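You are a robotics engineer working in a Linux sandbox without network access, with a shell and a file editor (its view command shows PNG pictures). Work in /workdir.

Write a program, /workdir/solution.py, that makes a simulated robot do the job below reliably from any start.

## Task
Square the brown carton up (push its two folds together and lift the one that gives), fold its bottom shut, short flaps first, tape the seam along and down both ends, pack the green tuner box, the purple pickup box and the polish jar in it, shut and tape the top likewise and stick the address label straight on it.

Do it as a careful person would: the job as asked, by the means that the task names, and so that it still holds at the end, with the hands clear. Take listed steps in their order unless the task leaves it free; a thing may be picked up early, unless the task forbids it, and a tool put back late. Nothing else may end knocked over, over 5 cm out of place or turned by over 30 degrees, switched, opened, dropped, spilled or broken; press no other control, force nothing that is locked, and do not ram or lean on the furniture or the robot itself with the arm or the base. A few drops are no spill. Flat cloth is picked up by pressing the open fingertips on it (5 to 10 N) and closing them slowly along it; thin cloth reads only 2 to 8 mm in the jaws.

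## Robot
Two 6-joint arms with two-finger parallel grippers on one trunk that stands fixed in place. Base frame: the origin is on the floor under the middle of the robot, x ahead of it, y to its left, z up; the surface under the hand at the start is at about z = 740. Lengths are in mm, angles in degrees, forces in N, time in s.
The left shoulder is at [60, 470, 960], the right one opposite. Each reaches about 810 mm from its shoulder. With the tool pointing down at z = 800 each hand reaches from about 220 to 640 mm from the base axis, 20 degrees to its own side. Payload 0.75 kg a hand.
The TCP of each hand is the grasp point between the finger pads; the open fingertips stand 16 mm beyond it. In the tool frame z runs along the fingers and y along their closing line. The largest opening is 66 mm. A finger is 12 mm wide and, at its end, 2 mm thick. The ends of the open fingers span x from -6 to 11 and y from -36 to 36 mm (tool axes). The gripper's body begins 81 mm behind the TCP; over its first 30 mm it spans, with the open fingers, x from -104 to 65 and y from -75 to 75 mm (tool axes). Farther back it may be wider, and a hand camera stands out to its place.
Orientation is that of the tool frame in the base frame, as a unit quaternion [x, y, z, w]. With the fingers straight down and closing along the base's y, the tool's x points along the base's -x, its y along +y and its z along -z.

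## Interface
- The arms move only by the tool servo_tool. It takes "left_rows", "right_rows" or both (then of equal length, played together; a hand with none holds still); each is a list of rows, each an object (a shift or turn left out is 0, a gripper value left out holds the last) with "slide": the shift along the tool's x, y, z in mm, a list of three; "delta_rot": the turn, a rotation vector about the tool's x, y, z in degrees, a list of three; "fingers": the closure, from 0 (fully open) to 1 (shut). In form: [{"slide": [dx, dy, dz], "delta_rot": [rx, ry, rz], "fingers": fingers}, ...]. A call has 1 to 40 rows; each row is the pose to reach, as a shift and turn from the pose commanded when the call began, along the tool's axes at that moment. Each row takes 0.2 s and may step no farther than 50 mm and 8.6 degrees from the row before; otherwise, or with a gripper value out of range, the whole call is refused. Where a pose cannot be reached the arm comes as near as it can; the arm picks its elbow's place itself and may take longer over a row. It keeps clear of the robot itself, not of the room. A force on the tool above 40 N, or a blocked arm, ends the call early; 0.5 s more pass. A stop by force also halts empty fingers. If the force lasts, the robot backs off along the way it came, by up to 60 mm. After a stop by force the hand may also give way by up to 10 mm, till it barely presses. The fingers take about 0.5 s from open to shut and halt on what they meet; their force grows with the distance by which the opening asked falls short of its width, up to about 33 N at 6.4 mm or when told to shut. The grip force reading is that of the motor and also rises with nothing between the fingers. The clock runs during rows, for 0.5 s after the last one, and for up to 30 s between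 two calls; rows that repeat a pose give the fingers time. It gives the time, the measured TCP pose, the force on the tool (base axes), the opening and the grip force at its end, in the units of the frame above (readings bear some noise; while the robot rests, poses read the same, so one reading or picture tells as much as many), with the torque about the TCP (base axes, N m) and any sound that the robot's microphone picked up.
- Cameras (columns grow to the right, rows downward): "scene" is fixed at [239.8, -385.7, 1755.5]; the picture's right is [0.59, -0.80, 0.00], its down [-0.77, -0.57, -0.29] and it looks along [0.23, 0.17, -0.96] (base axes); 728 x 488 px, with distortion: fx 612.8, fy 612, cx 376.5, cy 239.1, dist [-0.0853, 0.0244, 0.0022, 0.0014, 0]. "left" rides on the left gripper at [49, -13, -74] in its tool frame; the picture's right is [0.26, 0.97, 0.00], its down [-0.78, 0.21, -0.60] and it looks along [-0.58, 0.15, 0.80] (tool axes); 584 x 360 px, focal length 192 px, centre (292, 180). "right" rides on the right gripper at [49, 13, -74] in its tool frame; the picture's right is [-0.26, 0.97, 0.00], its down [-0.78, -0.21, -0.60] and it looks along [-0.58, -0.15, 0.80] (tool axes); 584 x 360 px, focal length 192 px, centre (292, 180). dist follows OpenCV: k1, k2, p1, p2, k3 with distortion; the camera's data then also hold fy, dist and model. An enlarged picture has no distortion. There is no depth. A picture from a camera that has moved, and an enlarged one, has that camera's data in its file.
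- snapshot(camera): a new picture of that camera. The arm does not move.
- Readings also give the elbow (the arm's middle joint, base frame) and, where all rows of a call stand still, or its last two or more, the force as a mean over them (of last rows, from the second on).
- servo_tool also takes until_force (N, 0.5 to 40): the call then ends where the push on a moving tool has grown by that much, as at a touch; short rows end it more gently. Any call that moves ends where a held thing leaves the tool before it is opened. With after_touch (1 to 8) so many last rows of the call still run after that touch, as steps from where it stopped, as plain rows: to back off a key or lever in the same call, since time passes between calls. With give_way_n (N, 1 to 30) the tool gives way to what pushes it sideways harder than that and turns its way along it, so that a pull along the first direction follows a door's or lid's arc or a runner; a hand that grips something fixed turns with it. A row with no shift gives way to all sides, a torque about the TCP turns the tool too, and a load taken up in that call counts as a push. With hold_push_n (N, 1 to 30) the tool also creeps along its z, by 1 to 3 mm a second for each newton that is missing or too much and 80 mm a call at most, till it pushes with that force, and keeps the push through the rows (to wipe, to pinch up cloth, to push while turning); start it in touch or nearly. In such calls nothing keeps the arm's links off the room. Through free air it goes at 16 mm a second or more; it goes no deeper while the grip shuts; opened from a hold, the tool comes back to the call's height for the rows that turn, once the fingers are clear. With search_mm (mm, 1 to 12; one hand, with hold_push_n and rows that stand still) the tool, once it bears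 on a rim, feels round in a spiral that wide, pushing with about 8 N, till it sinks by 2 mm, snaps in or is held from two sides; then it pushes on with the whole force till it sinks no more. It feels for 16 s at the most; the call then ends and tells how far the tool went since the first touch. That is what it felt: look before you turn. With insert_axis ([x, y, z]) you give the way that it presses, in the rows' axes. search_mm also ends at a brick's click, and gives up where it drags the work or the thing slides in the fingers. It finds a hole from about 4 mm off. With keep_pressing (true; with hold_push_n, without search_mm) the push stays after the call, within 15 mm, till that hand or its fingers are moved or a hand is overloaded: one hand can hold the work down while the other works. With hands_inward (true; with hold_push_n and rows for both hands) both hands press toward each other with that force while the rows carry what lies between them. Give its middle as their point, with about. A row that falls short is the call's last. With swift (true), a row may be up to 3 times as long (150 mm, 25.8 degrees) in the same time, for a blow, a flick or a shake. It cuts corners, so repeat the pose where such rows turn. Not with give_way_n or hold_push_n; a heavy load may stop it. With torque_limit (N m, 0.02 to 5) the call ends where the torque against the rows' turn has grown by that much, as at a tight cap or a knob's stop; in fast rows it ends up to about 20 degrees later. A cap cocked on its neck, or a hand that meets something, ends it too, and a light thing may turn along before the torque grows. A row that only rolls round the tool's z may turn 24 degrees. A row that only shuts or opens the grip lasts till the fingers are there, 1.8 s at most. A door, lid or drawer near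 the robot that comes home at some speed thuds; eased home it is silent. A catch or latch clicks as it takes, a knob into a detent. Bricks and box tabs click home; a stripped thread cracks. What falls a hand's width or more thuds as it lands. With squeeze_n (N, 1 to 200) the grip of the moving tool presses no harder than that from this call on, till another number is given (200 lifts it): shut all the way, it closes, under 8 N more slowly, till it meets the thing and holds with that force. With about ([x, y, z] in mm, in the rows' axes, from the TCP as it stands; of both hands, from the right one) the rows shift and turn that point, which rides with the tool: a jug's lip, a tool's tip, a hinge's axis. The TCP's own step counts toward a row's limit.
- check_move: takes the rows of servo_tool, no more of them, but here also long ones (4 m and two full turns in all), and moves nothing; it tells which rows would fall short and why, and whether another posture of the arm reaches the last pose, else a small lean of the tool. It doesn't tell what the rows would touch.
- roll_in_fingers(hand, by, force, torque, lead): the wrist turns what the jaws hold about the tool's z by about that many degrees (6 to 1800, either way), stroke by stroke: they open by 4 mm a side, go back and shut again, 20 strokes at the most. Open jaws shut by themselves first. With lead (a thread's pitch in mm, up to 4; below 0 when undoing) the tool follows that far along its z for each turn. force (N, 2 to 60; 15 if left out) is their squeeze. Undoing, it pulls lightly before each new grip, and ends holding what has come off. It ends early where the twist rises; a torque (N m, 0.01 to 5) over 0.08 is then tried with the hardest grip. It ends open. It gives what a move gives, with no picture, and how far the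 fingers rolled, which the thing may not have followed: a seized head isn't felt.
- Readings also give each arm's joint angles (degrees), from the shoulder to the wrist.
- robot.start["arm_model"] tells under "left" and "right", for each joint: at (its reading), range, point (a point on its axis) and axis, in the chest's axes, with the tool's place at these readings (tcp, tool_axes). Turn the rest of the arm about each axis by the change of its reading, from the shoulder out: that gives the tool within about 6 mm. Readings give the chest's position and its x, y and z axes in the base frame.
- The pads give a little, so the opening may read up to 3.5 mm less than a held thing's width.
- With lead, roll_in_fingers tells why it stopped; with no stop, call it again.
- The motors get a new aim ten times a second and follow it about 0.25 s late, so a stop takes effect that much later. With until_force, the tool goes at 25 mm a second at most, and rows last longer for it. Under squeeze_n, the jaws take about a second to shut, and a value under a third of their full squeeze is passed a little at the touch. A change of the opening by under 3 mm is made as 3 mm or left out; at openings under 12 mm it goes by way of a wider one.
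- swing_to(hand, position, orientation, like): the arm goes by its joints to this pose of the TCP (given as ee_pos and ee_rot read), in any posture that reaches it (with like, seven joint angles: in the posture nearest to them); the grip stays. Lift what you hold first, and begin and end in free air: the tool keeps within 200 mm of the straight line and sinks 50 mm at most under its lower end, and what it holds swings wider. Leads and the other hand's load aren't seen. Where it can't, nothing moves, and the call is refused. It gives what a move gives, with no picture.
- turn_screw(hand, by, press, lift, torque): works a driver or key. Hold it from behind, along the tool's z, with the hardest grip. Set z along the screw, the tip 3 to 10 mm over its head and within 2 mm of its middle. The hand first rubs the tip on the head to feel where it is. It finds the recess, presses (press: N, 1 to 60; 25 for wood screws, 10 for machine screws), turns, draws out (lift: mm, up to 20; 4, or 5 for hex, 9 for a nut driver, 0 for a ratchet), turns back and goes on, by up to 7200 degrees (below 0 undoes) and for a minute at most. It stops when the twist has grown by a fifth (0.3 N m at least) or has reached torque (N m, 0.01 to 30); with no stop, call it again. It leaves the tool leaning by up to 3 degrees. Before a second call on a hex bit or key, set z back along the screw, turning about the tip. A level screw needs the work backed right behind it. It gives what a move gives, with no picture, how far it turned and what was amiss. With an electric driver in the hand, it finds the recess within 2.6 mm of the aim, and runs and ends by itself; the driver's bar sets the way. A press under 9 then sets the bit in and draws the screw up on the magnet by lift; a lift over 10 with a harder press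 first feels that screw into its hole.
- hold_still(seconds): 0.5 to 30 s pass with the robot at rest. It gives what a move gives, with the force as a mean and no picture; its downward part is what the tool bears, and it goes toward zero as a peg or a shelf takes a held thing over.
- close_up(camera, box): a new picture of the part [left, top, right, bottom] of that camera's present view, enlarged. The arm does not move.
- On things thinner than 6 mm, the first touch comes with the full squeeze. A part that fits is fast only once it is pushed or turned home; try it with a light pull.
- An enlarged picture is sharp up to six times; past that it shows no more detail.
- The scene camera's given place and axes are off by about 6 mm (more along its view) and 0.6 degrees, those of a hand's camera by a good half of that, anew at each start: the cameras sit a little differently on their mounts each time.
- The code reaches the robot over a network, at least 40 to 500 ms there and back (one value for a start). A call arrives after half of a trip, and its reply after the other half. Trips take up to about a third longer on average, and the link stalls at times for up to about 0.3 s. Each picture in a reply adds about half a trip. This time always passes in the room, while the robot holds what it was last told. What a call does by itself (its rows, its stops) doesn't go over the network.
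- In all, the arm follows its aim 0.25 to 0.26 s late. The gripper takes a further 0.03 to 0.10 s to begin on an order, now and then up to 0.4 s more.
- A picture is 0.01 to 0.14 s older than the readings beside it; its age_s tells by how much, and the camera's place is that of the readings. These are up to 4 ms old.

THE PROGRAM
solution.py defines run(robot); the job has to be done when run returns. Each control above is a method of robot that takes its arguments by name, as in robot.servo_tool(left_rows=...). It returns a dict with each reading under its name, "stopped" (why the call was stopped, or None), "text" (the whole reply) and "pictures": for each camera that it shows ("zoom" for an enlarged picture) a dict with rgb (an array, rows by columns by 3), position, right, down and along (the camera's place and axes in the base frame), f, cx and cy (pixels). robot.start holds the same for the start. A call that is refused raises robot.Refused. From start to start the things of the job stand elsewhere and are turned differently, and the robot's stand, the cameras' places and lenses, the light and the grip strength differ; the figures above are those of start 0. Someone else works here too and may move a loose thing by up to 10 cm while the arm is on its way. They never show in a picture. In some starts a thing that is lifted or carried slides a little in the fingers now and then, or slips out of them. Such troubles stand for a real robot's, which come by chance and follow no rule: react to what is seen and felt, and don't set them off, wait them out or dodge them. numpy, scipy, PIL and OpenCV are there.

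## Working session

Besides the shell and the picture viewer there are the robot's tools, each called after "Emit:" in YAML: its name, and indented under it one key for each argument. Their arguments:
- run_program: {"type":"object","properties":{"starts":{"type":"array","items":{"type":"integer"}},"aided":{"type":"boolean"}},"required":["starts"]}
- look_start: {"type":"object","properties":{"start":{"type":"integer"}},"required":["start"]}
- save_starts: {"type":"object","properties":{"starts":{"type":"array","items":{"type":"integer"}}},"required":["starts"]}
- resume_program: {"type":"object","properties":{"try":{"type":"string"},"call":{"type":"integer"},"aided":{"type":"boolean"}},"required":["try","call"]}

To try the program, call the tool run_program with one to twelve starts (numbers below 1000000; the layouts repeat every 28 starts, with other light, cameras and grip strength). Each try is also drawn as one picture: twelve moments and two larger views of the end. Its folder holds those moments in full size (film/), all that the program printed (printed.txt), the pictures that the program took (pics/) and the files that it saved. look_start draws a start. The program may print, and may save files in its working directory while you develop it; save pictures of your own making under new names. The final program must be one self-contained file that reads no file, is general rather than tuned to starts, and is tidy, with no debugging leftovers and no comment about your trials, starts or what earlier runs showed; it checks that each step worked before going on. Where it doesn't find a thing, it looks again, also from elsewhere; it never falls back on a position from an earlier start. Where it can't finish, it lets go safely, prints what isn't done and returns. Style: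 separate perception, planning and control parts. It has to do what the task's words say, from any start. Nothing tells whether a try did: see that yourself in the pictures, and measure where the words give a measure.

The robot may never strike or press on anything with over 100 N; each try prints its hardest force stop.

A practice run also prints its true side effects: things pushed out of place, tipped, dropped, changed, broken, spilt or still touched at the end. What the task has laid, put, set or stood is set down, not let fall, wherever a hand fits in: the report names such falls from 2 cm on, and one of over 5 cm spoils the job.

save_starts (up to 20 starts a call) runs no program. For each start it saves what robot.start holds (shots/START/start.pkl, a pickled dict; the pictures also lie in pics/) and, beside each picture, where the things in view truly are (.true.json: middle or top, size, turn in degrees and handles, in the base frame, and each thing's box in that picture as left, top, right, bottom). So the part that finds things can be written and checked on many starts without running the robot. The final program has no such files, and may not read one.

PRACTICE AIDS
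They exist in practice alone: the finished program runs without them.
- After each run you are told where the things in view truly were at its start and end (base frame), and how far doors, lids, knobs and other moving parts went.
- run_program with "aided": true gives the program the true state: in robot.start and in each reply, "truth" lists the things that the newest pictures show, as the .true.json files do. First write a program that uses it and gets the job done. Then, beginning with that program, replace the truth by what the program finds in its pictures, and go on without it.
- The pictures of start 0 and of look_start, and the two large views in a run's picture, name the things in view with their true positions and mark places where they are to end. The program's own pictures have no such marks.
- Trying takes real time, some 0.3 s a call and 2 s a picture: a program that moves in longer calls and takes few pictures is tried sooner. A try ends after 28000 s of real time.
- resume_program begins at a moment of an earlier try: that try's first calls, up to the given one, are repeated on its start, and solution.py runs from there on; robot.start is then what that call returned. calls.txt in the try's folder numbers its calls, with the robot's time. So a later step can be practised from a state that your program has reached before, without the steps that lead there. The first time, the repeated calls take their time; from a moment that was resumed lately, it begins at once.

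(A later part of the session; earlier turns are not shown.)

View /workdir/tmp/m.jpg

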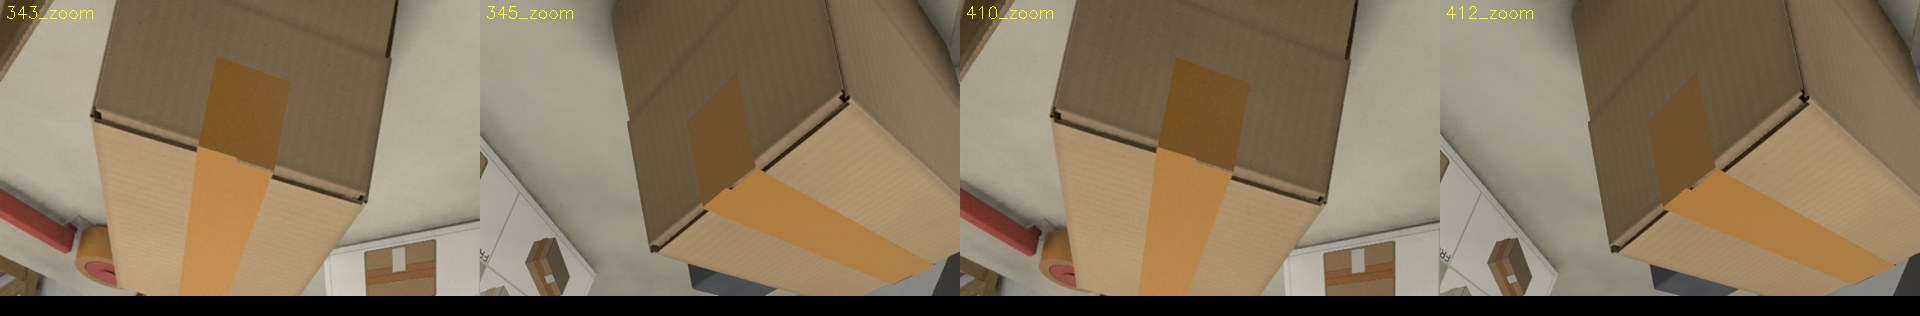

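```bash
cd /workdir; cat all.sh; cat mk.py | head -60; ls dev; wc -l dev/*.py
```

```text
#!/bin/bash
./mk.py survey,clear_table,square_up,stand_up,close_flaps,tape,turn_over,pack,close_flaps,tape,label "$@"; ./names.py | grep -E "UNDEF|unknown attrs: \{"
#!/usr/bin/env python3
"""mk.py stage,stage,... [extra files] [@try_start:stage] [-v] -> solution.py"""
import sys,glob,pickle,base64
files='base shape eye find geo plan job dbg'.split(); res=None; tail=''
for a in sys.argv[2:]:
    if a.startswith('@'): res=a[1:].split(':')
    elif '=' in a:
        n,st=a.split('='); tail+='BY_START[%r]=%r\n'%(tuple(pickle.load(open('/workdir/shots/%s/start.pkl'%n,'rb'))['left_ee_pos']),st.split(','))
    elif a=='-v': tail+='VERBOSE=True\n'
    else: files.append(a)
src='\n\n'.join(open('/workdir/dev/'+a+'.py').read() for a in files)+'\nSTAGES=%r\n'%sys.argv[1].split(',')+tail
if res:
    t,s=res[0].split('_'); d='/workdir/runs/%03d_start%s'%(int(t),s); best=None
    with open(d+'/states.pkl','rb') as f:
        try:
            while True:
                st=pickle.load(f)
                if st['name']==res[1].rstrip('1') and not (best and res[1].endswith('1')): best=st
        except EOFError: pass
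    print('resume',d,'state n',best['n'],'first call',open(d+'/calls.txt').readline().strip())
    src+='RESUME=%r\n'%base64.b64encode(pickle.dumps(best))
open('/workdir/solution.py','w').write(src)
compile(src,'solution.py','exec')
base.py
base_old.py
bird.py
camerr.py
dbg.py
dry_more.py
e1.py
e2.py
e3.py
e4.py
e5.py
e6.py
e7.py
e8.py
ed.py
eye.py
find.py
fitcam.py
fitcam2.py
fitj.py
fitj2.py
geo.py
gun0.py
gungeo.py
job.py
lay.py
main.py
mont.py
mv.py
plan.py
plat.py
shape.py
sq.py
t1.py
t2.py
t3.py
t4.py
t5.py
t6.py
t7.py
t8.py
t9.py
viewcal.py
x.py
x2.py
   369 dev/base.py
   253 dev/base_old.py
    26 dev/bird.py
    27 dev/camerr.py
   169 dev/dbg.py
    15 dev/dry_more.py
    18 dev/e1.py
     6 dev/e2.py
    11 dev/e3.py
    12 dev/e4.py
    35 dev/e5.py
    18 dev/e6.py
    23 dev/e7.py
    16 dev/e8.py
     6 dev/ed.py
   210 dev/eye.py
   208 dev/find.py
    48 dev/fitcam.py
    27 dev/fitcam2.py
    32 dev/fitj.py
    30 dev/fitj2.py
    86 dev/geo.py
    20 dev/gun0.py
    23 dev/gungeo.py
   802 dev/job.py
    16 dev/lay.py
    19 dev/main.py
    19 dev/mont.py
    11 dev/mv.py
   546 dev/plan.py
    10 dev/plat.py
   185 dev/shape.py
   104 dev/sq.py
    49 dev/t1.py
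    30 dev/t2.py
    26 dev/t3.py
    13 dev/t4.py
    21 dev/t5.py
    20 dev/t6.py
    13 dev/t7.py
    22 dev/t8.py
    39 dev/t9.py
    13 dev/viewcal.py
     4 dev/x.py
     7 dev/x2.py
  3657 total
```

```bash
cd /workdir; cat dev/job.py
```

```text
OVERVIEWS = {'left': [((440, 150), -30, 65, 480), ((430, -230), -75, 48, 600), ((430, -230), -50, 45, 520, -50),
                      ((430, -230), -100, 42, 570, 40), ((430, -230), -75, 45, 520, 150), ((430, -120), -50, 65, 480, -110)],
             'right': [((430, -230), 20, 60, 520), ((430, -230), 75, 45, 520), ((430, -230), -15, 48, 480, -20),
                       ((430, -230), 40, 75, 470, -60), ((430, -230), 50, 52, 470, 140), ((440, -560), -10, 65, 480)]}
REGIONS = {'flat carton': ((430, -140), (200, 220)), 'tape gun': ((480, -570), (220, 260)), 'label feeder': ((570, 110), (220, 230)),
           'leaflet': ((690, -170), (150, 220))}
TRIES = 5
SQUEEZE = 13.0
STORE = ((10, -82), (10, 0), (10, 82))


class Job:
    """The steps of the job, and what is known between them."""

    def __init__(self, robot):
        self.rig = Rig(robot)
        self.sight = Sight(self.rig)
        self.things = dict(things_of_the_job(), carton=Carton())
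        self.fixed = [Block(pose((600, 0, 780)), (900, 2400, 100)), Block(pose((760, -150, 880)), (400, 700, 280))]
        self.held, self.taken, self.lost = dict.fromkeys(HANDS), dict.fromkeys(HANDS), None
        self.busy, self.views, self.flaws, self.on_gun = [], [], [], GUN_GRASP

    @property
    def carton(self):
        return self.things['carton']

    def blocks(self, *without):
        return self.fixed + [b for name, t in self.things.items() if t.values is not None and name not in without for b in t.blocks]

    def travel(self, hand, T, fingers=None, then=(), without=()):
        """Takes a hand round the obstacles to a pose from which it can go on through the poses in then."""
        rig, other = self.rig, HANDS[hand == 'left']
        path = [T] + route(T, then, 60, 15)
        flip = int(min(ease(hand, path, 1), 12) > min(ease(hand, path, 0), 12) + 2)
        qs = postures(hand, T) or postures(hand, shifted(T, 60 * direction(bearing(hand, T[:3, 3]) + 180))) or [rig.arm[hand].want] * 2
        q, arm = nearest(hand, T, qs[flip]), rig.arm[hand]
        blocks = self.blocks(*without) + arm_blocks(other, rig.arm[other].q)
        for attempt in range(3):
            way = way_round(hand, arm.want, q, blocks, self.held[hand], attempt)
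            stop = rig.drive({hand: way}, None if fingers is None else {hand: fingers}, push={hand: np.zeros(3)})['stopped']
            if not stop and not (arm.in_step and np.linalg.norm(arm.lag) < 14):
                rig.swing(hand, q)
            if np.abs(arm.q - q).max() < 12:
                return
            arm.stay()
            if stop and 'left the tool' in stop:
                self.lost = arm.at[:3, 3]
            else:
                rig.move(hand, shifted(arm.goal, 40 * Z))
        raise Trouble('the %s arm does not get through' % hand)

    def holds(self, hand, width):
        return max(width - 6, 0.8) < self.rig.arm[hand].width < width + 4

    def carry(self, hand, thing, width, T, then):
        """Takes a held thing to a pose and tells whether it got there; else finds where it has fallen."""
        self.lost = self.rig.at(hand)[:3, 3]
        self.travel(hand, T, then=then, without=[thing.name])
        if self.holds(hand, width):
            return True
        self.release(hand, 0)
        thing.z = SHELF if PLATFORM.distance(vec(*self.lost[:2], SHELF)) < 1 else TABLE
        self.look_for(hand, thing, self.lost[:2], 160)
        return False

    def look_at(self, hand, point, distance=330.0, turn=0.0):
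        """A picture of a point, from as steeply above as the arm can."""
        blocks = self.blocks()
        options = [(looking(hand, point, bearing(hand, point) + turn + t, down, d), abs(down - 62) / 60 + abs(t) / 90 + (d - distance) / 400)
                   for t in (0, -20, 20) for down in (75, 62, 50, 40) for d in distance + vec(0, 70, 150, 250)]
        T, _ = best(options, lambda o: o[1] + strain(hand, o[:1]) + shortfall(clearance(o[:1], blocks), 40, 30), 'look')
        self.travel(hand, T)
        return self.sight.view(hand)

    def look_for(self, hand, thing, middle, reach):
        """Looks for a thing from several sides."""
        views = []
        for turn, distance in ((0, 380), (35, 420), (-35, 420), (0, 520)):
            views += [self.look_at(hand, (*middle, thing.z), distance, turn)]
            if locate(views[-1:], thing, middle, reach) or locate(views + [self.sight.view('scene')], thing, middle, reach):
                return
        raise Trouble('the %s is not to be seen' % thing.name)

    def survey(self):
        """Finds the things, and with them how far the arms' readings are off."""
        views, carton = [], self.things['flat carton']
        for i in range(len(OVERVIEWS['left'])):
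            for hand in HANDS:
                point, *way = OVERVIEWS[hand][i]
                self.travel(hand, looking(hand, (*point, TABLE), *way), fingers=float(i not in (0, 5)))
            views += [self.sight.view(camera) for camera in HANDS + ('scene',) * (i in (0, 5))]
        open_views = views[:2] + views[-3:-1]
        carton.values, _ = search(views, carton, *REGIONS[carton.name])
        if self.sight.calibrate([carton], views, open_views, (40, 30, 24, 16, 10, 6, 4)) < 0.6:
            raise Trouble('the flat carton is not to be seen')
        regions = {name: REGIONS.get(name, ((410, 130), (220, 260))) for name in ('tape gun', 'label feeder', *ITEMS)}
        found = [self.things[name] for name, region in regions.items() if locate(views, self.things[name], *region)]
        self.sight.calibrate([carton] + found, views, open_views, (6, 4, 3, 3))
        for name, region in regions.items():
            if self.things[name].values is None:
                self.look_for('right' if name == 'tape gun' else 'left', self.things[name], *region)
        locate_leaflet(views, self.things['leaflet'], *REGIONS['leaflet'])
        self.fixed = []
        self.things['carton'], carton.values = lying(carton.frame, 2.0), None

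    def pick(self, hand, thing, options):
        """Takes up a thing that is to be packed, by one of the options, which begin with a grasp and its cost; gives that option."""
        rig = self.rig
        for _ in range(6):
            blocks = self.blocks(thing.name)
            before = thing.frame
            option = best(options, lambda g: pick_cost(hand, before @ g[0], blocks) + g[1], 'reach the ' + thing.name, 8)
            grasp = option[0]
            self.travel(hand, above(before @ grasp), 0, [before @ grasp])
            if not locate([self.sight.view(hand)], thing, thing.values[:2], 25):
                self.look_for(hand, thing, thing.values[:2], 150)
                continue
            if len(thing.turns) > 1:
                thing.values[2] = heading(before[:, 0]) + wrapped(thing.values[2] - heading(before[:, 0]), 180)
            if gap(before, thing.frame)[0] > 20 or gap(before, thing.frame)[1] > 15:
                continue
            T = thing.frame @ grasp
            rig.move(hand, above(T, 45), mm=20)
            rig.move(hand, T, mm=12)
            if not rig.reply['stopped'] and rig.arm[hand].lag[2] > -8:
                rig.grip(hand, 1)
                self.held[hand], self.taken[hand] = apply(inv(grasp), item_points(thing.name)), T
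                rig.move(hand, *way_up(hand, T, self.held[hand], blocks), mm=15)
                if self.holds(hand, ITEMS[thing.name][1]):
                    return option
                rig.move(hand, T, mm=15)
                self.release(hand, 0)
            rig.move(hand, above(T))
        raise Trouble('the %s could not be taken up' % thing.name)

    def release(self, hand, closure):
        arm = self.rig.arm[hand]
        arm.load, arm.point, self.held[hand], self.taken[hand] = [], vec(0, 0, 16), None, None
        self.rig.grip(hand, closure)
        arm.bias[:] = 0

    def put(self, hand, T, closure=0.0):
        """Sets the held thing down from above, lets go and lifts the hand."""
        rig, start = self.rig, self.rig.goal(hand)
        rig.trim(hand)
        rig.move(hand, shifted(T, 12 * Z), mm=20)
        rig.move(hand, shifted(T, -2 * Z), mm=5)
        self.release(hand, closure)
        rig.move(hand, shifted(T, max(start[2, 3] - T[2, 3], 60) * Z), mm=15)

    def store(self, thing, spot):
        """Sets a thing on the robot's platform, where both hands reach it."""
        for _ in range(TRIES):
            grasp, _ = self.pick('left', thing, grasps_of(thing.name))
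            upright = pose(grasp[:3, 3], jaws_level(grasp[:3, :3]))
            turns = [t - heading(grasp[:3, 1]) for t in (90, 270)]
            turn = best(turns, lambda t: pick_cost('left', place(*spot, t, SHELF) @ upright, [POST]), 'reach the platform')
            T = place(*spot, turn, SHELF) @ upright
            if self.carry('left', thing, ITEMS[thing.name][1], shifted(T, 60 * Z), [T]):
                self.put('left', T)
                thing.values, thing.z = vec(*spot, turn), SHELF
                return
        raise Trouble('the %s keeps slipping' % thing.name)

    def clear_table(self):
        """Makes room for the carton: the things that are to be packed wait on the platform."""
        waiting = list(ITEMS)
        for spot in STORE:
            room = {name: min(pick_cost('left', self.things[name].frame @ g, self.blocks(name)) + cost for g, cost in grasps_of(name))
                    for name in waiting}
            waiting.sort(key=room.get)
            self.store(self.things[waiting.pop(0)], spot)

    def face(self, hand, azimuth, down):
        """Takes a hand to where its camera sees the carton, as nearly along this way as there is room."""
        middle, blocks = self.carton.frame[:3, 3], self.blocks()
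        options = [(looking(hand, middle, azimuth + a, down + b, 500 + c), abs(a) / 50 + abs(b) / 30 + abs(c) / 200)
                   for a in (-30, -15, 0, 15, 30) for b in (-10, 0, 10) for c in (-120, -60, 0, 60)]
        T, _ = best(options, lambda o: o[1] + strain(hand, o[:1]) + shortfall(clearance(o[:1], blocks), 60, 30), 'watch the carton')
        self.travel(hand, T)

    def watch(self, *hands):
        """Takes hands out of the way, to where they see the carton from their own side."""
        for hand in hands:
            self.face(hand, -80 * SIDE[hand], 42)

    def see_carton(self, flaps=3.0, others=()):
        """Finds the carton anew, and tells whether it is where it was thought to be; others are what else it may be like."""
        before, free = self.carton, [h for h in HANDS if h not in self.busy]
        for attempt in range(3):
            if attempt == 1:
                self.watch(*free)
            views = [self.look_at(h, before.frame[:3, 3], 450) if attempt == 2 and h in free else self.sight.view(h) for h in HANDS]
            views += [self.sight.view('scene')]
            carton, agreement = fit_carton(views, before, flaps)
            if agreement < 0.7:
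                guess = max((search_carton(views, c, 144, 35) for c in (before, *others)), key=lambda c: brown_area(views, c))
                carton, agreement = max([(carton, agreement), fit_carton(views, guess, flaps)], key=lambda pair: pair[1])
            if agreement > 0.55:
                self.things['carton'], self.views = carton, views
                shift, turn = gap(carton.frame, before.frame)
                return attempt == 0 and shift < 20 and turn < 10
        raise Trouble('the carton is not to be seen')

    def follow_carton(self, *hiding):
        """Sees how far the carton has given way to the hands, which stay on it."""
        views = [self.sight.view(camera) for camera in HANDS + ('scene',)]
        for view in views:
            view.hide(hiding)
        carton, agreement = fit_carton(views, self.carton, 8.0 if self.carton.values[4:].min() < 80 else 2.0)
        if agreement > 0.6:
            self.carton.values[:4] = carton.values[:4]

    def slide_flat(self):
        """Presses on the flat carton and slides it to where there is room; tells whether it was there already."""
        rig, here = self.rig, self.carton.base
        F = plan_flat(here, self.blocks('carton'))
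        if F is here:
            return True
        grasps = [pose((0, -85, 26), level(a, 90)) for a in range(0, 360, 30)]
        grasp = best(grasps, lambda g: strain('right', [above(here @ g), here @ g, F @ g]), 'slide the carton')
        self.watch('left')
        self.travel('right', above(here @ grasp), 0, [here @ grasp])
        if self.see_carton():
            rig.move('right', shifted(here @ grasp, 10 * Z), mm=20)
            rig.touch('right', -Z, 24, 3)
            height = rig.goal('right')[2, 3] - (here @ grasp)[2, 3]
            rig.move('right', shifted(here @ grasp, height * Z), push=-3 * Z)
            rig.move('right', shifted(F @ grasp, height * Z), mm=8, deg=2)
            rig.move('right', shifted(F @ grasp, height * Z), push=-3 * Z + 2.5 * unit((F - here)[:3, 3] + 1e-6))
            rig.move('right', shifted(F @ grasp, 20 * Z), above(F @ grasp), push=0 * Z)
            self.carton.values[:3] = lying(F, 0).values[:3]
            self.watch('right')
            return self.see_carton()
        return False

    def lift_fold(self, force):
        """Pushes the lying carton's folds together, lifts the right one, and bends the corners past square so that they stay."""
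        rig, corner = self.rig, self.carton.values[3]
        corner = corner if corner > 7 else 2.0
        ways = squarings(self.carton.base, self.blocks('carton'))
        way, slide = best(ways, ways.get, 'square the carton', 12)
        stop = stop_pose(self.carton.base, *way)
        self.travel('left', shifted(stop, 60 * Z), 1, [stop])
        self.travel('right', notch_pose(self.carton.base, corner, -24, 70), 0)
        if not self.see_carton():
            return
        F, rise = self.carton.base, 0.0
        rig.both(shifted(stop_pose(F, *way), 12 * Z), notch_pose(F, corner, -24, 6), mm=15)
        if not rig.touch('left', -Z, 30, 6):
            raise Trouble('the left hand does not find the table')
        if corner < 7:
            rig.touch('right', -Z, 30, 2.5, 2)
            rise = np.clip(rig.at('right')[2, 3] - notch_pose(F, corner)[2, 3] + 8, -6, 6)
        rig.move('right', notch_pose(F, corner, -24, rise))
        rig.move('right', notch_pose(F, corner, -8, rise), mm=6)
        if rig.touch('right', F[:3, 1], 56, 4):
            F = F @ pose((0, (rig.at('right') - notch_pose(F, corner))[:3, 3] @ F[:3, 1], 0))

            def lift(*angles):
                return [notch_pose(F, a, np.interp(a, (4, 8, 11, 20, 90), (8, 17, 17, 8, 4)), rise + np.interp(a, (60, 90), (0, -3)))
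                        for a in np.arange(*angles)]

            squeeze = np.outer(np.interp(np.arange(30), (0, 5, 12, 29), (0, force, force, 0)), F[:3, 1])
            rig.play({'right': lift(corner + 1, corner + 30.5, 1.0), 'left': [rig.goal('left')]}, push={'right': squeeze, 'left': -squeeze})
            if rig.arm['right'].lag @ F[:3, 1] > 13.5 and corner < 7:
< truncated lines 267-515 >
...ight', shifted(T, 110 * Z), 0.2, [T])
            if not locate([self.sight.view('right')], gun, gun.values[:2], 30):
                self.look_for('right', gun, gun.values[:2], 160)
            if gap(before, gun.frame)[0] > 20 or gap(before, gun.frame)[1] > 10:
                continue
            T, home = gun.frame @ inv(before) @ T, gun.values.copy() if home is None else home
            rig.move('right', shifted(T, 50 * Z), mm=15)
            rig.move('right', T, mm=10)
            rig.grip('right', 1)
            arm, self.on_gun = rig.arm['right'], GUN_GRASP
            arm.load, arm.point = [(3, apply(inv(GUN_GRASP), (-15, -8, 0)), 3 * Z)], apply(inv(GUN_GRASP), ROLLER)
            self.held['right'], self.taken['right'] = apply(inv(GUN_GRASP), GUN), T
            rig.move('right', shifted(T, 110 * Z), mm=10)
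            if not self.holds('right', GUN_WIDTH):
                self.put('right', T)
            elif self.carry('right', gun, GUN_WIDTH, gun_pose(U, *GUN_SHOWN[0]), gun_path(U, TAPE_START + TAPE_OVER + TAPE_ALONG)):
                gun.values, gun.z = home, TABLE
                return
        raise Trouble('the tape gun could not be taken up')

    def return_gun(self):
        T = plan_gun(self.things['tape gun'].frame, self.on_gun)
        self.travel('right', shifted(T, 100 * Z), then=[T], without=['tape gun'])
        self.put('right', T, 0.2)

    def see_gun(self, U):
        """Shows the gun to the cameras beside the carton's right end, to learn how it lies in the fingers."""
        rig = self.rig
        for row in GUN_SHOWN:
            rig.move('right', gun_pose(U, *row, self.on_gun), mm=15)
            views = [self.sight.view(camera) for camera in ('scene', 'left')]
            for view in views:
                view.hide(self.carton.solids, 3)
            grasp, agreement = fit_gun(views, rig.at('right'), self.on_gun)
            if agreement > 0.45:
                self.on_gun = grasp
                return
        raise Trouble('the tape gun is not to be seen in the hand')

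    def heard(self, sound):
        return bool(re.search(r'heard:.*\b' + sound, self.rig.reply['text']))

    def roll(self, U, rows, step=6.0):
        """Takes the roller through some rows."""
        arm, tool = self.rig.arm['right'], pose(-ROLLER) @ self.on_gun
        path, pushes = [arm.goal @ inv(tool)], [arm.push]
        for x, z, lean, along, up in rows:
            T, push = gun_pose(U, x, z, lean, pose(ROLLER)), U[:3, :3] @ vec(along, 0, up)
            n = max(len(line(path[-1], T, step, 4)), int(np.linalg.norm(push - pushes[-1]) / 3) + 1)
            path += [blend(path[-1], T, (i + 1) / n) for i in range(n)]
            pushes += list(np.linspace(pushes[-1], push, n + 1)[1:])
        self.rig.play({'right': [T @ tool for T in path[1:]]}, push={'right': pushes[1:]}, loose=True)

    def roller(self, U):
        return apply(inv(U) @ self.rig.at('right') @ inv(self.on_gun), ROLLER)

    def feel_wall(self, U, row):
        """Presses the roller on an end wall; gives the seam's frame, set right by where that wall is met."""
        self.roll(U, [row], 4)
        for most in (8, 4):
            off = self.roller(U)[0] - row[0]
            if abs(off) < 5:
                break
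            U = shifted(U, np.clip(off, -most, most) * U[:3, 0])
            self.roll(U, [row], 4)
        return U

    def start_tape(self, U):
        """Presses the tape's end on the right end wall, and rolls up that wall and onto the seam."""
        rig = self.rig
        rig.move('right', *gun_path(U, TAPE_START, self.on_gun), mm=15, push=0 * Z)
        rig.trim('right')
        self.roll(U, [(*TAPE_UP[0][:3], 0, 0)], 4)
        for _ in range(TRIES):
            U = self.feel_wall(U, TAPE_UP[0])
            self.roll(U, TAPE_UP[1:], 4)
            if self.heard('rip'):
                return self.roll(U, TAPE_OVER)
            U = shifted(U, 3 * U[:3, 0])
        raise Trouble('the tape would not catch')

    def end_tape(self, U):
        """Rolls on till the roller sinks over the left end's edge, goes down that wall and cuts the tape."""
        self.roll(U, TAPE_ALONG[1:], 7)
        x, *rest = TAPE_ALONG[-1]
        top = self.roller(U)[2]
        while self.roller(U)[2] > top - 4.5 and x < 150:
            top, x = max(top, self.roller(U)[2]), x + 4
            self.roll(U, [(x, *rest)])
        U = shifted(U, (self.roller(U)[0] - TAPE_DOWN[0][0]) * U[:3, 0])
        for _ in range(TRIES):
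            self.roll(U, TAPE_DOWN[:1], 4)
            U = self.feel_wall(U, TAPE_DOWN[1])
            self.roll(U, TAPE_DOWN[2:], 4)
            if self.heard('rip'):
                break
            U = shifted(U, -3 * U[:3, 0])
        for row in TAPE_CUT:
            self.roll(U, [row])
            if self.heard('snap'):
                break
        self.rig.move('right', shifted(self.rig.goal('right'), 25 * U[:3, 0] + 10 * Z), push=0 * Z, mm=8)
        self.rig.move('right', *gun_path(U, TAPE_OFF, self.on_gun), mm=20)
        self.rig.arm['right'].bias[:] = 0

    def steady(self, point, way):
        """The left hand, from the seam or from afar, presses on the back flap beside the gun's way."""
        rig = self.rig
        over, near, on = (reaching(self.carton.seam, np.add(point, d), way) for d in ((20, -10, 25), (0, 0, 6), (0, 0, -2)))
        if 'left' in self.busy:
            rig.move('left', shifted(rig.goal('left'), 10 * Z), push=0 * Z, mm=3)
            rig.move('left', shifted(rig.goal('left'), 10 * Z + 25 * self.carton.seam[:3, 0]), mm=15)
        else:
            self.travel('left', shifted(over, 40 * Z), 1, [on])
            self.busy.append('left')
        rig.move('left', over, near, fingers=1)
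        rig.move('left', on, mm=2, push=-16 * Z)

    def lay_tape(self):
        """Draws a strip from the right end wall to the left one. Where the left hand is on the seam, it stays till the tape holds."""
        rig, U, on_seam = self.rig, self.carton.seam, 'left' in self.busy
        steadying = plan_steadying(self.carton, self.blocks('carton'))
        self.take_gun(U)
        self.see_gun(U)
        if not on_seam:
            self.steady(*steadying)
        self.start_tape(U)
        if on_seam:
            self.steady(*steadying)
        self.roll(U, TAPE_ALONG[:1])
        self.follow_carton(apply(rig.at('right') @ inv(self.on_gun), ROLL), apply(rig.at('right') @ inv(self.on_gun), STRIP))
        self.end_tape(self.carton.seam)
        self.busy.remove('left')
        rig.move('left', shifted(rig.goal('left'), 50 * Z), push=0 * Z)
        self.return_gun()

    def tape(self):
        """Tapes the seam, till the cameras see the tape all along it and down both ends."""
        self.watch('right')
        self.see_carton()
        for _ in range(3):
            self.lay_tape()
            for hand in HANDS:
                self.face(hand, heading(-SIDE[hand] * self.carton.seam[:3, 0]), 32)
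            self.see_carton(1.0)
            if tape_is_whole(self.views, self.carton):
                return
        self.flaws.append('the tape was not seen all along a seam and down both of its ends')

    def turn_over(self):
        """Takes the carton between both hands, rolls it over and sets it down on its bottom."""
        rig = self.rig
        for _ in range(TRIES):
            spot, rows, grasps = plan_turning(self.carton, self.blocks('carton'))
            for hand in HANDS:
                path = carrying_path(rows, hand, *grasps[hand])
                self.travel(hand, path[0], 0, path[1:])
            if self.see_carton(1.0):
                break
        start = self.carton.frame @ pose(R=rot(X, 180)) @ BALANCE
        rows = [(blend(start, rows[0][0], min(1, i / 20)) @ inv(rows[0][0]) @ M, a, b) for i, (M, a, b) in enumerate(rows)]
        paths = {h: carrying_path(rows, h, *grasps[h])[1:-1] for h in HANDS}
        inward = {h: np.array([-SIDE[h] * M[:3, 0] for M, _, _ in rows]) for h in HANDS}
        rig.both(*(shifted(paths[h][0], -16 * inward[h][0]) for h in HANDS), mm=15)
        rig.both(*(paths[h][0] for h in HANDS), mm=4)
        rig.play({h: paths[h][:1] * 4 for h in HANDS}, push={h: SQUEEZE * inward[h][0] for h in HANDS})
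        for a, b in ((1, 21), (21, 29), (29, 61), (61, 73)):
            rig.play({h: paths[h][a:b] for h in HANDS}, push={h: SQUEEZE * inward[h][a:b] for h in HANDS}, loose=True)
        for height in (22, 14, 7, 1, -4):
            rig.both(*(shifted(paths[h][-1], height * Z) for h in HANDS), mm=4, loose=True)
            if sum(rig.arm[h].lag[2] for h in HANDS) < -12:
                break
        ends = {h: shifted(rig.goal(h), -rig.arm[h].lag[2] * Z) for h in HANDS}
        rig.both(*(shifted(ends[h], -12 * inward[h][-1]) for h in HANDS), mm=3, push=dict.fromkeys(HANDS, 0 * Z), loose=True)
        rig.both(*(shifted(ends[h], -20 * inward[h][-1] + 45 * Z) for h in HANDS), mm=15)
        self.things['carton'] = standing(spot, Carton.TOP_UP)
        self.watch(*HANDS)
        self.see_carton()

    def set_in(self, thing, grasp, turn):
        """Lowers a held thing into the carton; tells whether it is in there."""
        rig = self.rig
        for _ in range(TRIES):
            path = packing_path(packed_frame(self.carton, thing.name, turn) @ grasp)
            if not self.carry('right', thing, ITEMS[thing.name][1], path[0], path):
                return self.carton.blocks[0].distance(thing.frame[:3, 3] + 20 * Z) < 0
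            if self.see_carton():
                path = packing_path(packed_frame(self.carton, thing.name, turn) @ grasp)
                rig.trim('right')
                through = rig.lower('right', *path[:-1], shifted(path[-1], 16 * Z)) or not self.holds('right', ITEMS[thing.name][1])
                if through:
                    self.put('right', path[-1])
                rig.move('right', path[0], mm=20)
                if through:
                    return True
        raise Trouble('the %s does not go into the carton' % thing.name)

    def pack(self):
        """Takes the things from the platform and sets them in the carton."""
        inside = []
        self.move_to_work()
        for name in PACKING:
            thing = self.things[name]
            self.watch('left')
            for _ in range(TRIES):
                grasp, _, turn = self.pick('right', thing, packings('right', self.carton, name, wall_blocks(self.carton) + inside))
                if self.set_in(thing, grasp, turn):
                    break
            else:
                raise Trouble('the %s keeps slipping' % name)
            thing.values = None
            inside.append(standing_block(packed_frame(self.carton, name, turn), ITEMS[name]))

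    def see_label(self, F):
        return fit_label([self.sight.view(camera) for camera in HANDS + ('scene',)], F)

    def take_label(self):
        """Pinches the label where it stands out from the feeder, peels it off and brings it over the carton; gives how to lay it."""
        rig, feeder = self.rig, self.things['label feeder']
        for attempt in range(TRIES):
            if not locate([self.look_at('left', apply(feeder.frame, ON_FEEDER[:3, 3]), 240)], feeder, feeder.values[:2], 30):
                self.look_for('left', feeder, feeder.values[:2], 160)
            pinch, slope, *laying = plan_label(feeder, self.carton, self.blocks('label feeder', 'carton'))
            path = peeling_path(feeder.frame @ ON_FEEDER, pinch, slope)
            self.travel('left', path[0], 0.55, path)
            off, agreement = self.see_label(feeder.frame @ ON_FEEDER)
            if attempt == 0 and (agreement < 0.4 or np.hypot(*off[:2]) > 8):
                continue
            rig.move('left', path[1], mm=15)
            rig.trim('left')
            rig.move('left', path[2], mm=6)
            rig.grip('left', 1)
            rig.move('left', *path[3:5], mm=3, loose=True)
            rig.move('left', path[5], mm=10, loose=True)
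            self.held['left'] = lattice((-55, 65), (0,), (16, 75))
            path = laying_path(label_place(self.carton, laying[1]), pinch, laying[0])
            self.travel('left', path[0], then=path)
            if self.see_label(feeder.frame @ ON_FEEDER)[1] < 0.5:
                return pinch, *laying
            self.held['left'], rig.arm['left'].bias[:] = None, 0
        raise Trouble('the label could not be peeled off')

    def dab(self, F, way, points):
        """The right hand's fingertips press on a label at points that are each given by x and the jaws' opening."""
        steps = [(x, opening, z, force) for x, opening in points for z, force in ((9, 0), (9, 0), (4, 0), (0, 3), (-1, 8), (-1, 8), (-1, 8), (9, 0))]
        self.rig.play({'right': [reaching(F, (x, 0, z), way) for x, _, z, _ in steps]}, {'right': [1 - s[1] / 66 for s in steps]},
                      push={'right': [-s[3] * Z for s in steps]}, loose=True)

    def label(self):
        """Lays the label on the carton's top, square to its edges, and presses it on."""
        rig = self.rig
        self.watch('right')
        pinch, slope, shift = self.take_label()
        self.follow_carton()
        F = label_place(self.carton, shift)
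        path = laying_path(F, pinch, slope)
        way = plan_dabbing(F, path[4])
        self.travel('right', reaching(F, (50, 0, 110), way), 0)
        rig.move('left', *path[:2], mm=12)
        rig.trim('left')
        rig.move('left', path[1])
        self.see_label(rig.at('left') @ inv(label_pose(pose(), pinch, 0)))
        rig.move('left', *path[2:5], mm=2.5, loose=True)
        rig.move('right', reaching(F, (14, 0, 20), way), mm=15)
        self.dab(F, way, [(14, 58), (14, 30), (14, 0)])
        rig.move('right', reaching(F, (8, 0, 4), way), reaching(F, (8, 0, -1), way), mm=3, push=-8 * Z)
        rig.move('left', shifted(path[4], 5 * Z), fingers=0.82, loose=True)
        rig.move('left', path[5], mm=3, loose=True)
        rig.move('left', path[6], mm=15, loose=True)
        self.held['left'], rig.arm['left'].bias[:] = None, 0
        rig.move('right', reaching(F, (8, 0, 9), way), push=0 * Z)
        self.dab(F, way, [(0, 0), (0, 30), (0, 58), (-14, 58), (-14, 30), (-14, 0)])
        rig.move('right', reaching(F, (12, 0, 90), way), fingers=0, loose=True)
        self.watch(*HANDS)
        off, agreement = self.see_label(F)
        if agreement < 0.4 or abs(off[5]) > 10:
            raise Trouble('the label is not seen to lie straight on the carton')

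    def let_go(self):
        """Puts what is held back where it was taken, opens the hands and lifts them clear."""
        for hand, T in self.taken.items():
            if T is None:
                self.rig.grip(hand, 0.3, push={hand: 0 * Z}, loose=True)
            self.rig.move(hand, shifted(self.rig.goal(hand), 70 * Z), mm=12, push=0 * Z, loose=True)
        for hand, T in self.taken.items():
            if T is not None:
                self.travel(hand, shifted(T, 90 * Z), then=[T])
                self.put(hand, T)
```

```bash
cd /workdir; sed -n 264,520p dev/job.py
```

```text
            squeeze = np.outer(np.interp(np.arange(30), (0, 5, 12, 29), (0, force, force, 0)), F[:3, 1])
            rig.play({'right': lift(corner + 1, corner + 30.5, 1.0), 'left': [rig.goal('left')]}, push={'right': squeeze, 'left': -squeeze})
            if rig.arm['right'].lag @ F[:3, 1] > 13.5 and corner < 7:
                rig.play({'right': lift(corner + 30, corner, -2.0)})
            elif not rig.play({'right': lift(min(corner + 32, 90), 91, 2.0)})['stopped']:
                self.bend_corners(F, slide, rise - 3)
        rig.move('right', shifted(rig.goal('right'), 70 * Z - 20 * F[:3, 1]), mm=15)
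        rig.move('left', shifted(rig.goal('left'), 30 * Z + 10 * F[:3, 1]))

    def bend_corners(self, F, slide, rise):
        """Goes on from the lifted fold, past square and back."""
        rig = self.rig
        rig.move('left', shifted(rig.at('left'), 3 * Z))
        if slide:
            rig.both(*(shifted(rig.goal(h), -slide * F[:3, 1]) for h in HANDS), mm=8)
            F = F @ pose((0, -slide, 0))
        rig.play({'right': [notch_pose(F, a, 4, rise) for a in (91, 92, 92)]}, push={'right': -8 * Z})
        rig.move('left', shifted(rig.goal('left'), 12 * F[:3, 1] + 20 * Z), mm=15)
        self.things['carton'] = lying(F, 90.0)
        self.watch('left')
        rig.play({'right': [notch_pose(F, a, 4, rise) for a in np.linspace(93, OVERBENT, 16)]}, push={'right': 0 * Z})
        rig.play({'right': [notch_pose(F, a, 4, rise + 5) for a in np.linspace(OVERBENT, 84, 14)]})

    def square_up(self):
        for attempt in range(TRIES + 2):
            if self.carton.values[3] < 12 and not self.slide_flat():
                continue
            self.lift_fold(min(3 + 3 * attempt, 12))
            self.watch('right', 'left')
            self.see_carton(others=[lying(self.carton.base, a) for a in (2, 25, 50, 70, 90)])
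            if self.carton.values[3] > 70:
                return
        raise Trouble('the carton would not open')

    def stand_up(self):
        """Takes the squared carton by a short flap and stands it up, its bottom on top."""
        rig = self.rig
        for _ in range(TRIES):
            hand, (spot, grasp) = 'right', plan_tipping(self.carton.base, self.blocks('carton'))
            W = place(*spot)
            path = tipping_path(self.carton.base, W, grasp)
            self.travel(hand, shifted(path[0], 90 * Z), 0.3, path)
            if not self.see_carton():
                continue
            F, corner = self.carton.base, self.carton.values[3]
            lean = -(grasp[1] + 88.5) / np.tan(np.radians(corner)) * F[:3, 1]
            rig.move(hand, *(shifted(tipping_pose(F, W, 0, grasp, back), lean) for back in (42, 0)), mm=12)
            rig.grip(hand, 1)
            if self.holds(hand, CARD):
                rig.move(hand, tipping_pose(F, W, 0, grasp), mm=6)
                rig.play({hand: [tipping_pose(F, W, a, grasp) for a in np.arange(2.5, 91, 2.5)]})
                self.things['carton'] = Carton((*spot[:2], spot[2] + 6, 82, 0, 0, 0, 0), Carton.BOTTOM_UP)
            rig.grip(hand, 0.3)
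            rig.move(hand, *(path[:1] if self.carton.z == Carton.LYING else path[-2:]), mm=12)
            self.watch(hand)
            self.see_carton(others=[lying(blend(F, W, k), 80) for k in (0, 1)])
            if self.carton.z == Carton.BOTTOM_UP:
                return
        raise Trouble('the carton could not be stood up')

    def take_flap(self, hand, side, plan, start=FROM_ABOVE):
        """A hand comes from start and pinches an upright flap; plan gives the grasp and poses that are to follow. Gives the grasp."""
        rig = self.rig

        def on_it(away):
            H, angle = self.carton.hinge(side), self.carton.values[4 + SIDES.index(side)]
            return shifted(flap_pose(H, grasp, angle, angle), H[:3, :3] @ rot(X, -angle) @ (away * start))

        for _ in range(TRIES):
            grasp, then = plan()
            self.travel(hand, on_it(1), 0.3, then)
            if not self.see_carton():
                continue
            rig.move(hand, on_it(0.7), on_it(0), mm=12)
            rig.grip(hand, 1)
            if self.holds(hand, CARD):
                self.busy.append(hand)
                return grasp
            rig.grip(hand, 0.3)
            rig.move(hand, on_it(1))
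        raise Trouble('the %s flap could not be taken' % side)

    def leave_flap(self, hand, way=FROM_ABOVE):
        self.rig.grip(hand, 0.3, push={hand: 0 * Z})
        self.rig.move(hand, shifted(self.rig.goal(hand), way))
        self.busy.remove(hand)

    def take_right(self, spot, blocks=()):
        """The right hand takes the right flap and slides the carton by it to a spot, where it can fold it; gives the grasp."""
        there = standing(spot, self.carton.z)

        def moved():
            carton = Carton((*spot, *self.carton.values[3:]), self.carton.z)
            carton.values[:2] += 0.7 * (there.hinge('back') - carton.hinge('back'))[:2, 3]
            return carton

        def plan():
            grasp = best(SHORT_GRASPS, lambda g: short_fold_cost(there, g, self.blocks('carton') + list(blocks))
                         + strain('right', [flap_pose(c.hinge('right'), g, 0, 0, height=z) for c, z in ((self.carton, 135), (moved(), 62))]),
                         'fold the right flap', 8)
            return grasp, [flap_pose(c.hinge('right'), grasp, a, a) for c, a in ((moved(), 0), (there, 48))]

        self.watch('left')
        grasp = self.take_flap('right', 'right', plan)
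        self.rig.move('right', *(flap_pose(c.hinge('right'), grasp, 0, 0) for c in (self.carton, moved())), mm=6, deg=2)
        self.things['carton'] = moved()
        return grasp

    def spread(self, hand, side, grasp):
        """Bends a pinched long flap outward."""
        self.turn_flap(hand, self.carton.hinge(side), grasp, SPREADING)
        self.carton.values[4 + SIDES.index(side)] = 0

    def take_front(self):
        def plan():
            grasp = plan_front_pinch(self.carton, self.blocks('carton'))
            return grasp, [flap_pose(self.carton.hinge('front'), grasp, *row) for row in SPREADING[::2]]

        return self.take_flap('right', 'front', plan)

    def pull_square(self, there, grasp, right):
        """The left hand takes the back flap and, against the right one, pulls the corners square."""
        path = back_flap_path(there, grasp)
        self.take_flap('left', 'back', lambda: (grasp, path))
        pull = 3 * there.frame[:3, 0] * (there.z == Carton.BOTTOM_UP)
        self.rig.both(path[0], flap_pose(there.hinge('right'), right, 0, 0), mm=5, deg=2, push={'left': pull, 'right': -pull}, loose=True)
        self.carton.values[:4] = there.values[:4]

    def move_to_work(self):
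        for _ in range(TRIES):
            spot = plan_work(self.carton.z, self.blocks('carton'), self.carton.values[:2])
            shift, turn = gap(self.carton.base, place(*spot))
            if shift < 10 and turn < 4:
                return
            self.take_right(spot)
            self.leave_flap('right')
            if self.see_carton():
                return

    def turn_flap(self, hand, H, grasp, rows, **options):
        """Takes a hand on a flap through rows of flap angle, hand's turn, opening and height; with no opening it pinches."""
        return self.rig.play({hand: [flap_pose(H, grasp, *row) for row in rows]},
                             {hand: [1.0 if row[2] <= CARD else 1 - row[2] / 66 for row in rows]}, loose=True, **options)

    def fold_right(self, grasp):
        """Bends the pinched right flap in, and pushes it on so far that it stays bent."""
        H = self.carton.hinge('right')
        self.turn_flap('right', H, grasp, [(a, a, CARD, 62) for a in np.linspace(0, 48, 9)] + fold_stages(48, SHORT_FOLD), push={'right': 0 * Z})
        self.rig.move('right', *(shifted(flap_pose(H, grasp, 90, 0, 56, 58), z * Z) for z in (0, 115)), mm=20)
        self.busy.remove('right')
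        self.carton.values[6] = 50

    def press_down(self, hand, T, force, most):
        """Takes a hand down to a pose against the flaps' spring, pushing as hard as it takes."""
        rig, arm = self.rig, self.rig.arm[hand]
        rig.move(hand, T, mm=7, push=-force * Z, loose=True)
        while arm.lag[2] < -3.5 and force < most:
            force = min(force + 1 - arm.lag[2] / 5, most)
            rig.move(hand, T, push=-force * Z, loose=True)

    def pin_right(self, pin):
        """The right hand holds the right flap down, which also keeps the corners square."""
        path = pin_path(self.carton, pin)
        self.travel('right', shifted(path[0], 25 * Z), 1, path)
        self.busy.append('right')
        self.follow_carton()
        path = pin_path(self.carton, pin)
        self.rig.move('right', *path[:2], mm=15, push=0 * Z)
        self.press_down('right', path[2], 7, 20)
        self.carton.values[6] = 100
        self.follow_carton()

    def fold_left(self, grasp):
        """The left hand's inner finger bends the left flap in by its top, then pushes it down near its hinge."""
        rig = self.rig
        self.leave_flap('left')
        self.busy.append('left')
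        self.travel('left', shifted(left_push(self.carton.hinge('back'), grasp, -20, 62, 66), 50 * Z), 0, back_flap_path(self.carton, grasp)[1:])
        self.follow_carton()
        H, self.carton.values[4] = self.carton.hinge('back'), 100
        for radius, opening, angles in ((62, 66, np.arange(-20, 66, 5.0)), (39, 40, np.arange(15, 101, 5.0))):
            rig.move('left', left_push(H, grasp, angles[0], 62, 66), mm=15, push=0 * Z)
            rig.move('left', left_push(H, grasp, angles[0], radius, opening), mm=10, fingers=1 - opening / 66)
            forces = [H[:3, :3] @ ry(-a) @ X * -0.7 * crease_torque(a, WIDTH) / radius for a in angles]
            rig.play({'left': [left_push(H, grasp, a, radius, opening) for a in angles]}, push={'left': forces})
        self.press_down('left', left_push(H, grasp, 100), 7.5, 19)

    def fold_back(self, low, pin, high):
        """The left hand bends the back flap over the short ones; the right one takes it over from there and presses it flat."""
        rig, H, pin = self.rig, self.carton.hinge('back'), pin_path(self.carton, pin)
        rig.play({'left': [lever_pose(H, low, turn) for turn in (0, 0, *np.linspace(0, LEVERED, 5))]}, {'left': 1 - 22 / 66}, loose=True)
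        rig.play({'left': [low_pinch(H, low, a) for a in (LEVERED, LEVERED, *np.linspace(LEVERED, PINCH_FOLD, 7))]}, {'left': 1},
                 push={'left': -4 * Z}, loose=True)
        T = high_pinch(H, high, 50, 50)
        rig.move('right', pin[1], shifted(pin[1], 30 * Z - 45 * H[:3, 0]), mm=20, push=0 * Z)
        rig.move('right', T @ pose((0, 0, -55)), fingers=0.35)
        rig.move('right', T, mm=12)
        rig.grip('right', 1)
        rows = [(10, 0), (18, 0), (26, 0)] + [(26, back) for back in (5, 10, 17, 25, 35, 47, 60)]
        path = [low_pinch(H, low, PINCH_FOLD - 3, *row) for row in rows]
        path += [shifted(path[-1], x * H[:3, 0]) for x in (10, 20, 30, 40)]
        rig.play({'left': path, 'right': [high_pinch(H, high, 54, 54)]}, {'left': [1 - row[0] / 66 for row in rows]},
                 push={'left': np.zeros((len(path), 3)), 'right': -3 * Z}, loose=True)
        for rows in (FLATTENING + TILTING, SHUTTING):
            self.flatten('right', H, high, rows, 13)
        rig.move('left', shifted(rig.goal('left'), 60 * Z))
        self.busy.remove('left')

    def flatten(self, hand, H, grasp, rows, force):
        """Takes a hand on a long flap through rows of the flap's angle, the hand's turn and the opening, and presses."""
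        self.rig.play({hand: [high_pinch(H, grasp, *row) for row in rows]}, {hand: [1 - row[2] / 66 * (row[2] > CARD) for row in rows]},
                      push={hand: [np.interp(row[0], (0, 56, 66, 91), (0, 3, 9, 13)) * -Z for row in rows]}, loose=True)
        self.press_down(hand, self.rig.goal(hand), force, force + 3)

    def fold_front(self, grasp):
        """The left hand folds the front flap, and ends with a fingertip on either long flap."""
        self.take_flap('left', 'front', lambda: (grasp[:3], front_flap_path(self.carton, grasp)), FROM_THE_END)
        self.flatten('left', self.carton.hinge('front'), grasp, [(a, a, CARD) for a in range(0, 56, 6)] + FLATTENING + STRADDLING, 19)

    def close_flaps(self):
        """Folds the short flaps and then the long ones; the left hand stays on the seam."""
        rig, blocks = self.rig, self.blocks('carton')
        if self.carton.z == Carton.TOP_UP:
            self.watch('left')
            self.spread('right', 'front', self.take_front())
            self.leave_flap('right')
        spot = plan_work(self.carton.z, blocks, self.carton.values[:2])
        there = standing(spot, self.carton.z)
        back, pin = best(BACK_GRASPS, lambda g: back_flap_cost(there, g, blocks), 'fold the back flap', 12), plan_pin(there, blocks)
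        hold, way = best(FRONT_GRASPS, lambda g: front_flap_cost(there, g, blocks), 'fold the front flap', 12), plan_high_pinch(there, pin, blocks)
        grasp = self.take_right(spot, arm_blocks('left', posture('left', back_flap_path(there, back)[0]))[2:])
        self.pull_square(there, back, grasp)
        self.spread('left', 'back', back)
        self.fold_right(grasp)
        self.take_flap('right', 'back', lambda: (best(BACK_HOLDS, lambda g: holding_cost(self.carton, g, blocks), 'hold the carton', 12), ()), FROM_NEAR)
        self.fold_left(back)
        self.leave_flap('right', FROM_NEAR)
        self.pin_right(pin)
        self.fold_back(back, pin, way)
        self.carton.values[[4, 6, 7]] = 90
        self.fold_front(hold)
        self.carton.values[4:] = 90
        rig.move('right', shifted(rig.goal('right'), 70 * Z), push=0 * Z, mm=20)
        self.busy.remove('right')

    def take_gun(self, U):
        """Takes the tape gun up and brings it to the carton's right end."""
        rig, gun, home = self.rig, self.things['tape gun'], None
        for _ in range(TRIES + 2):
            before = gun.frame
            T = plan_gun(before, GUN_GRASP)
            self.travel('right', shifted(T, 110 * Z), 0.2, [T])
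            if not locate([self.sight.view('right')], gun, gun.values[:2], 30):
                self.look_for('right', gun, gun.values[:2], 160)
            if gap(before, gun.frame)[0] > 20 or gap(before, gun.frame)[1] > 10:
                continue
            T, home = gun.frame @ inv(before) @ T, gun.values.copy() if home is None else home
```

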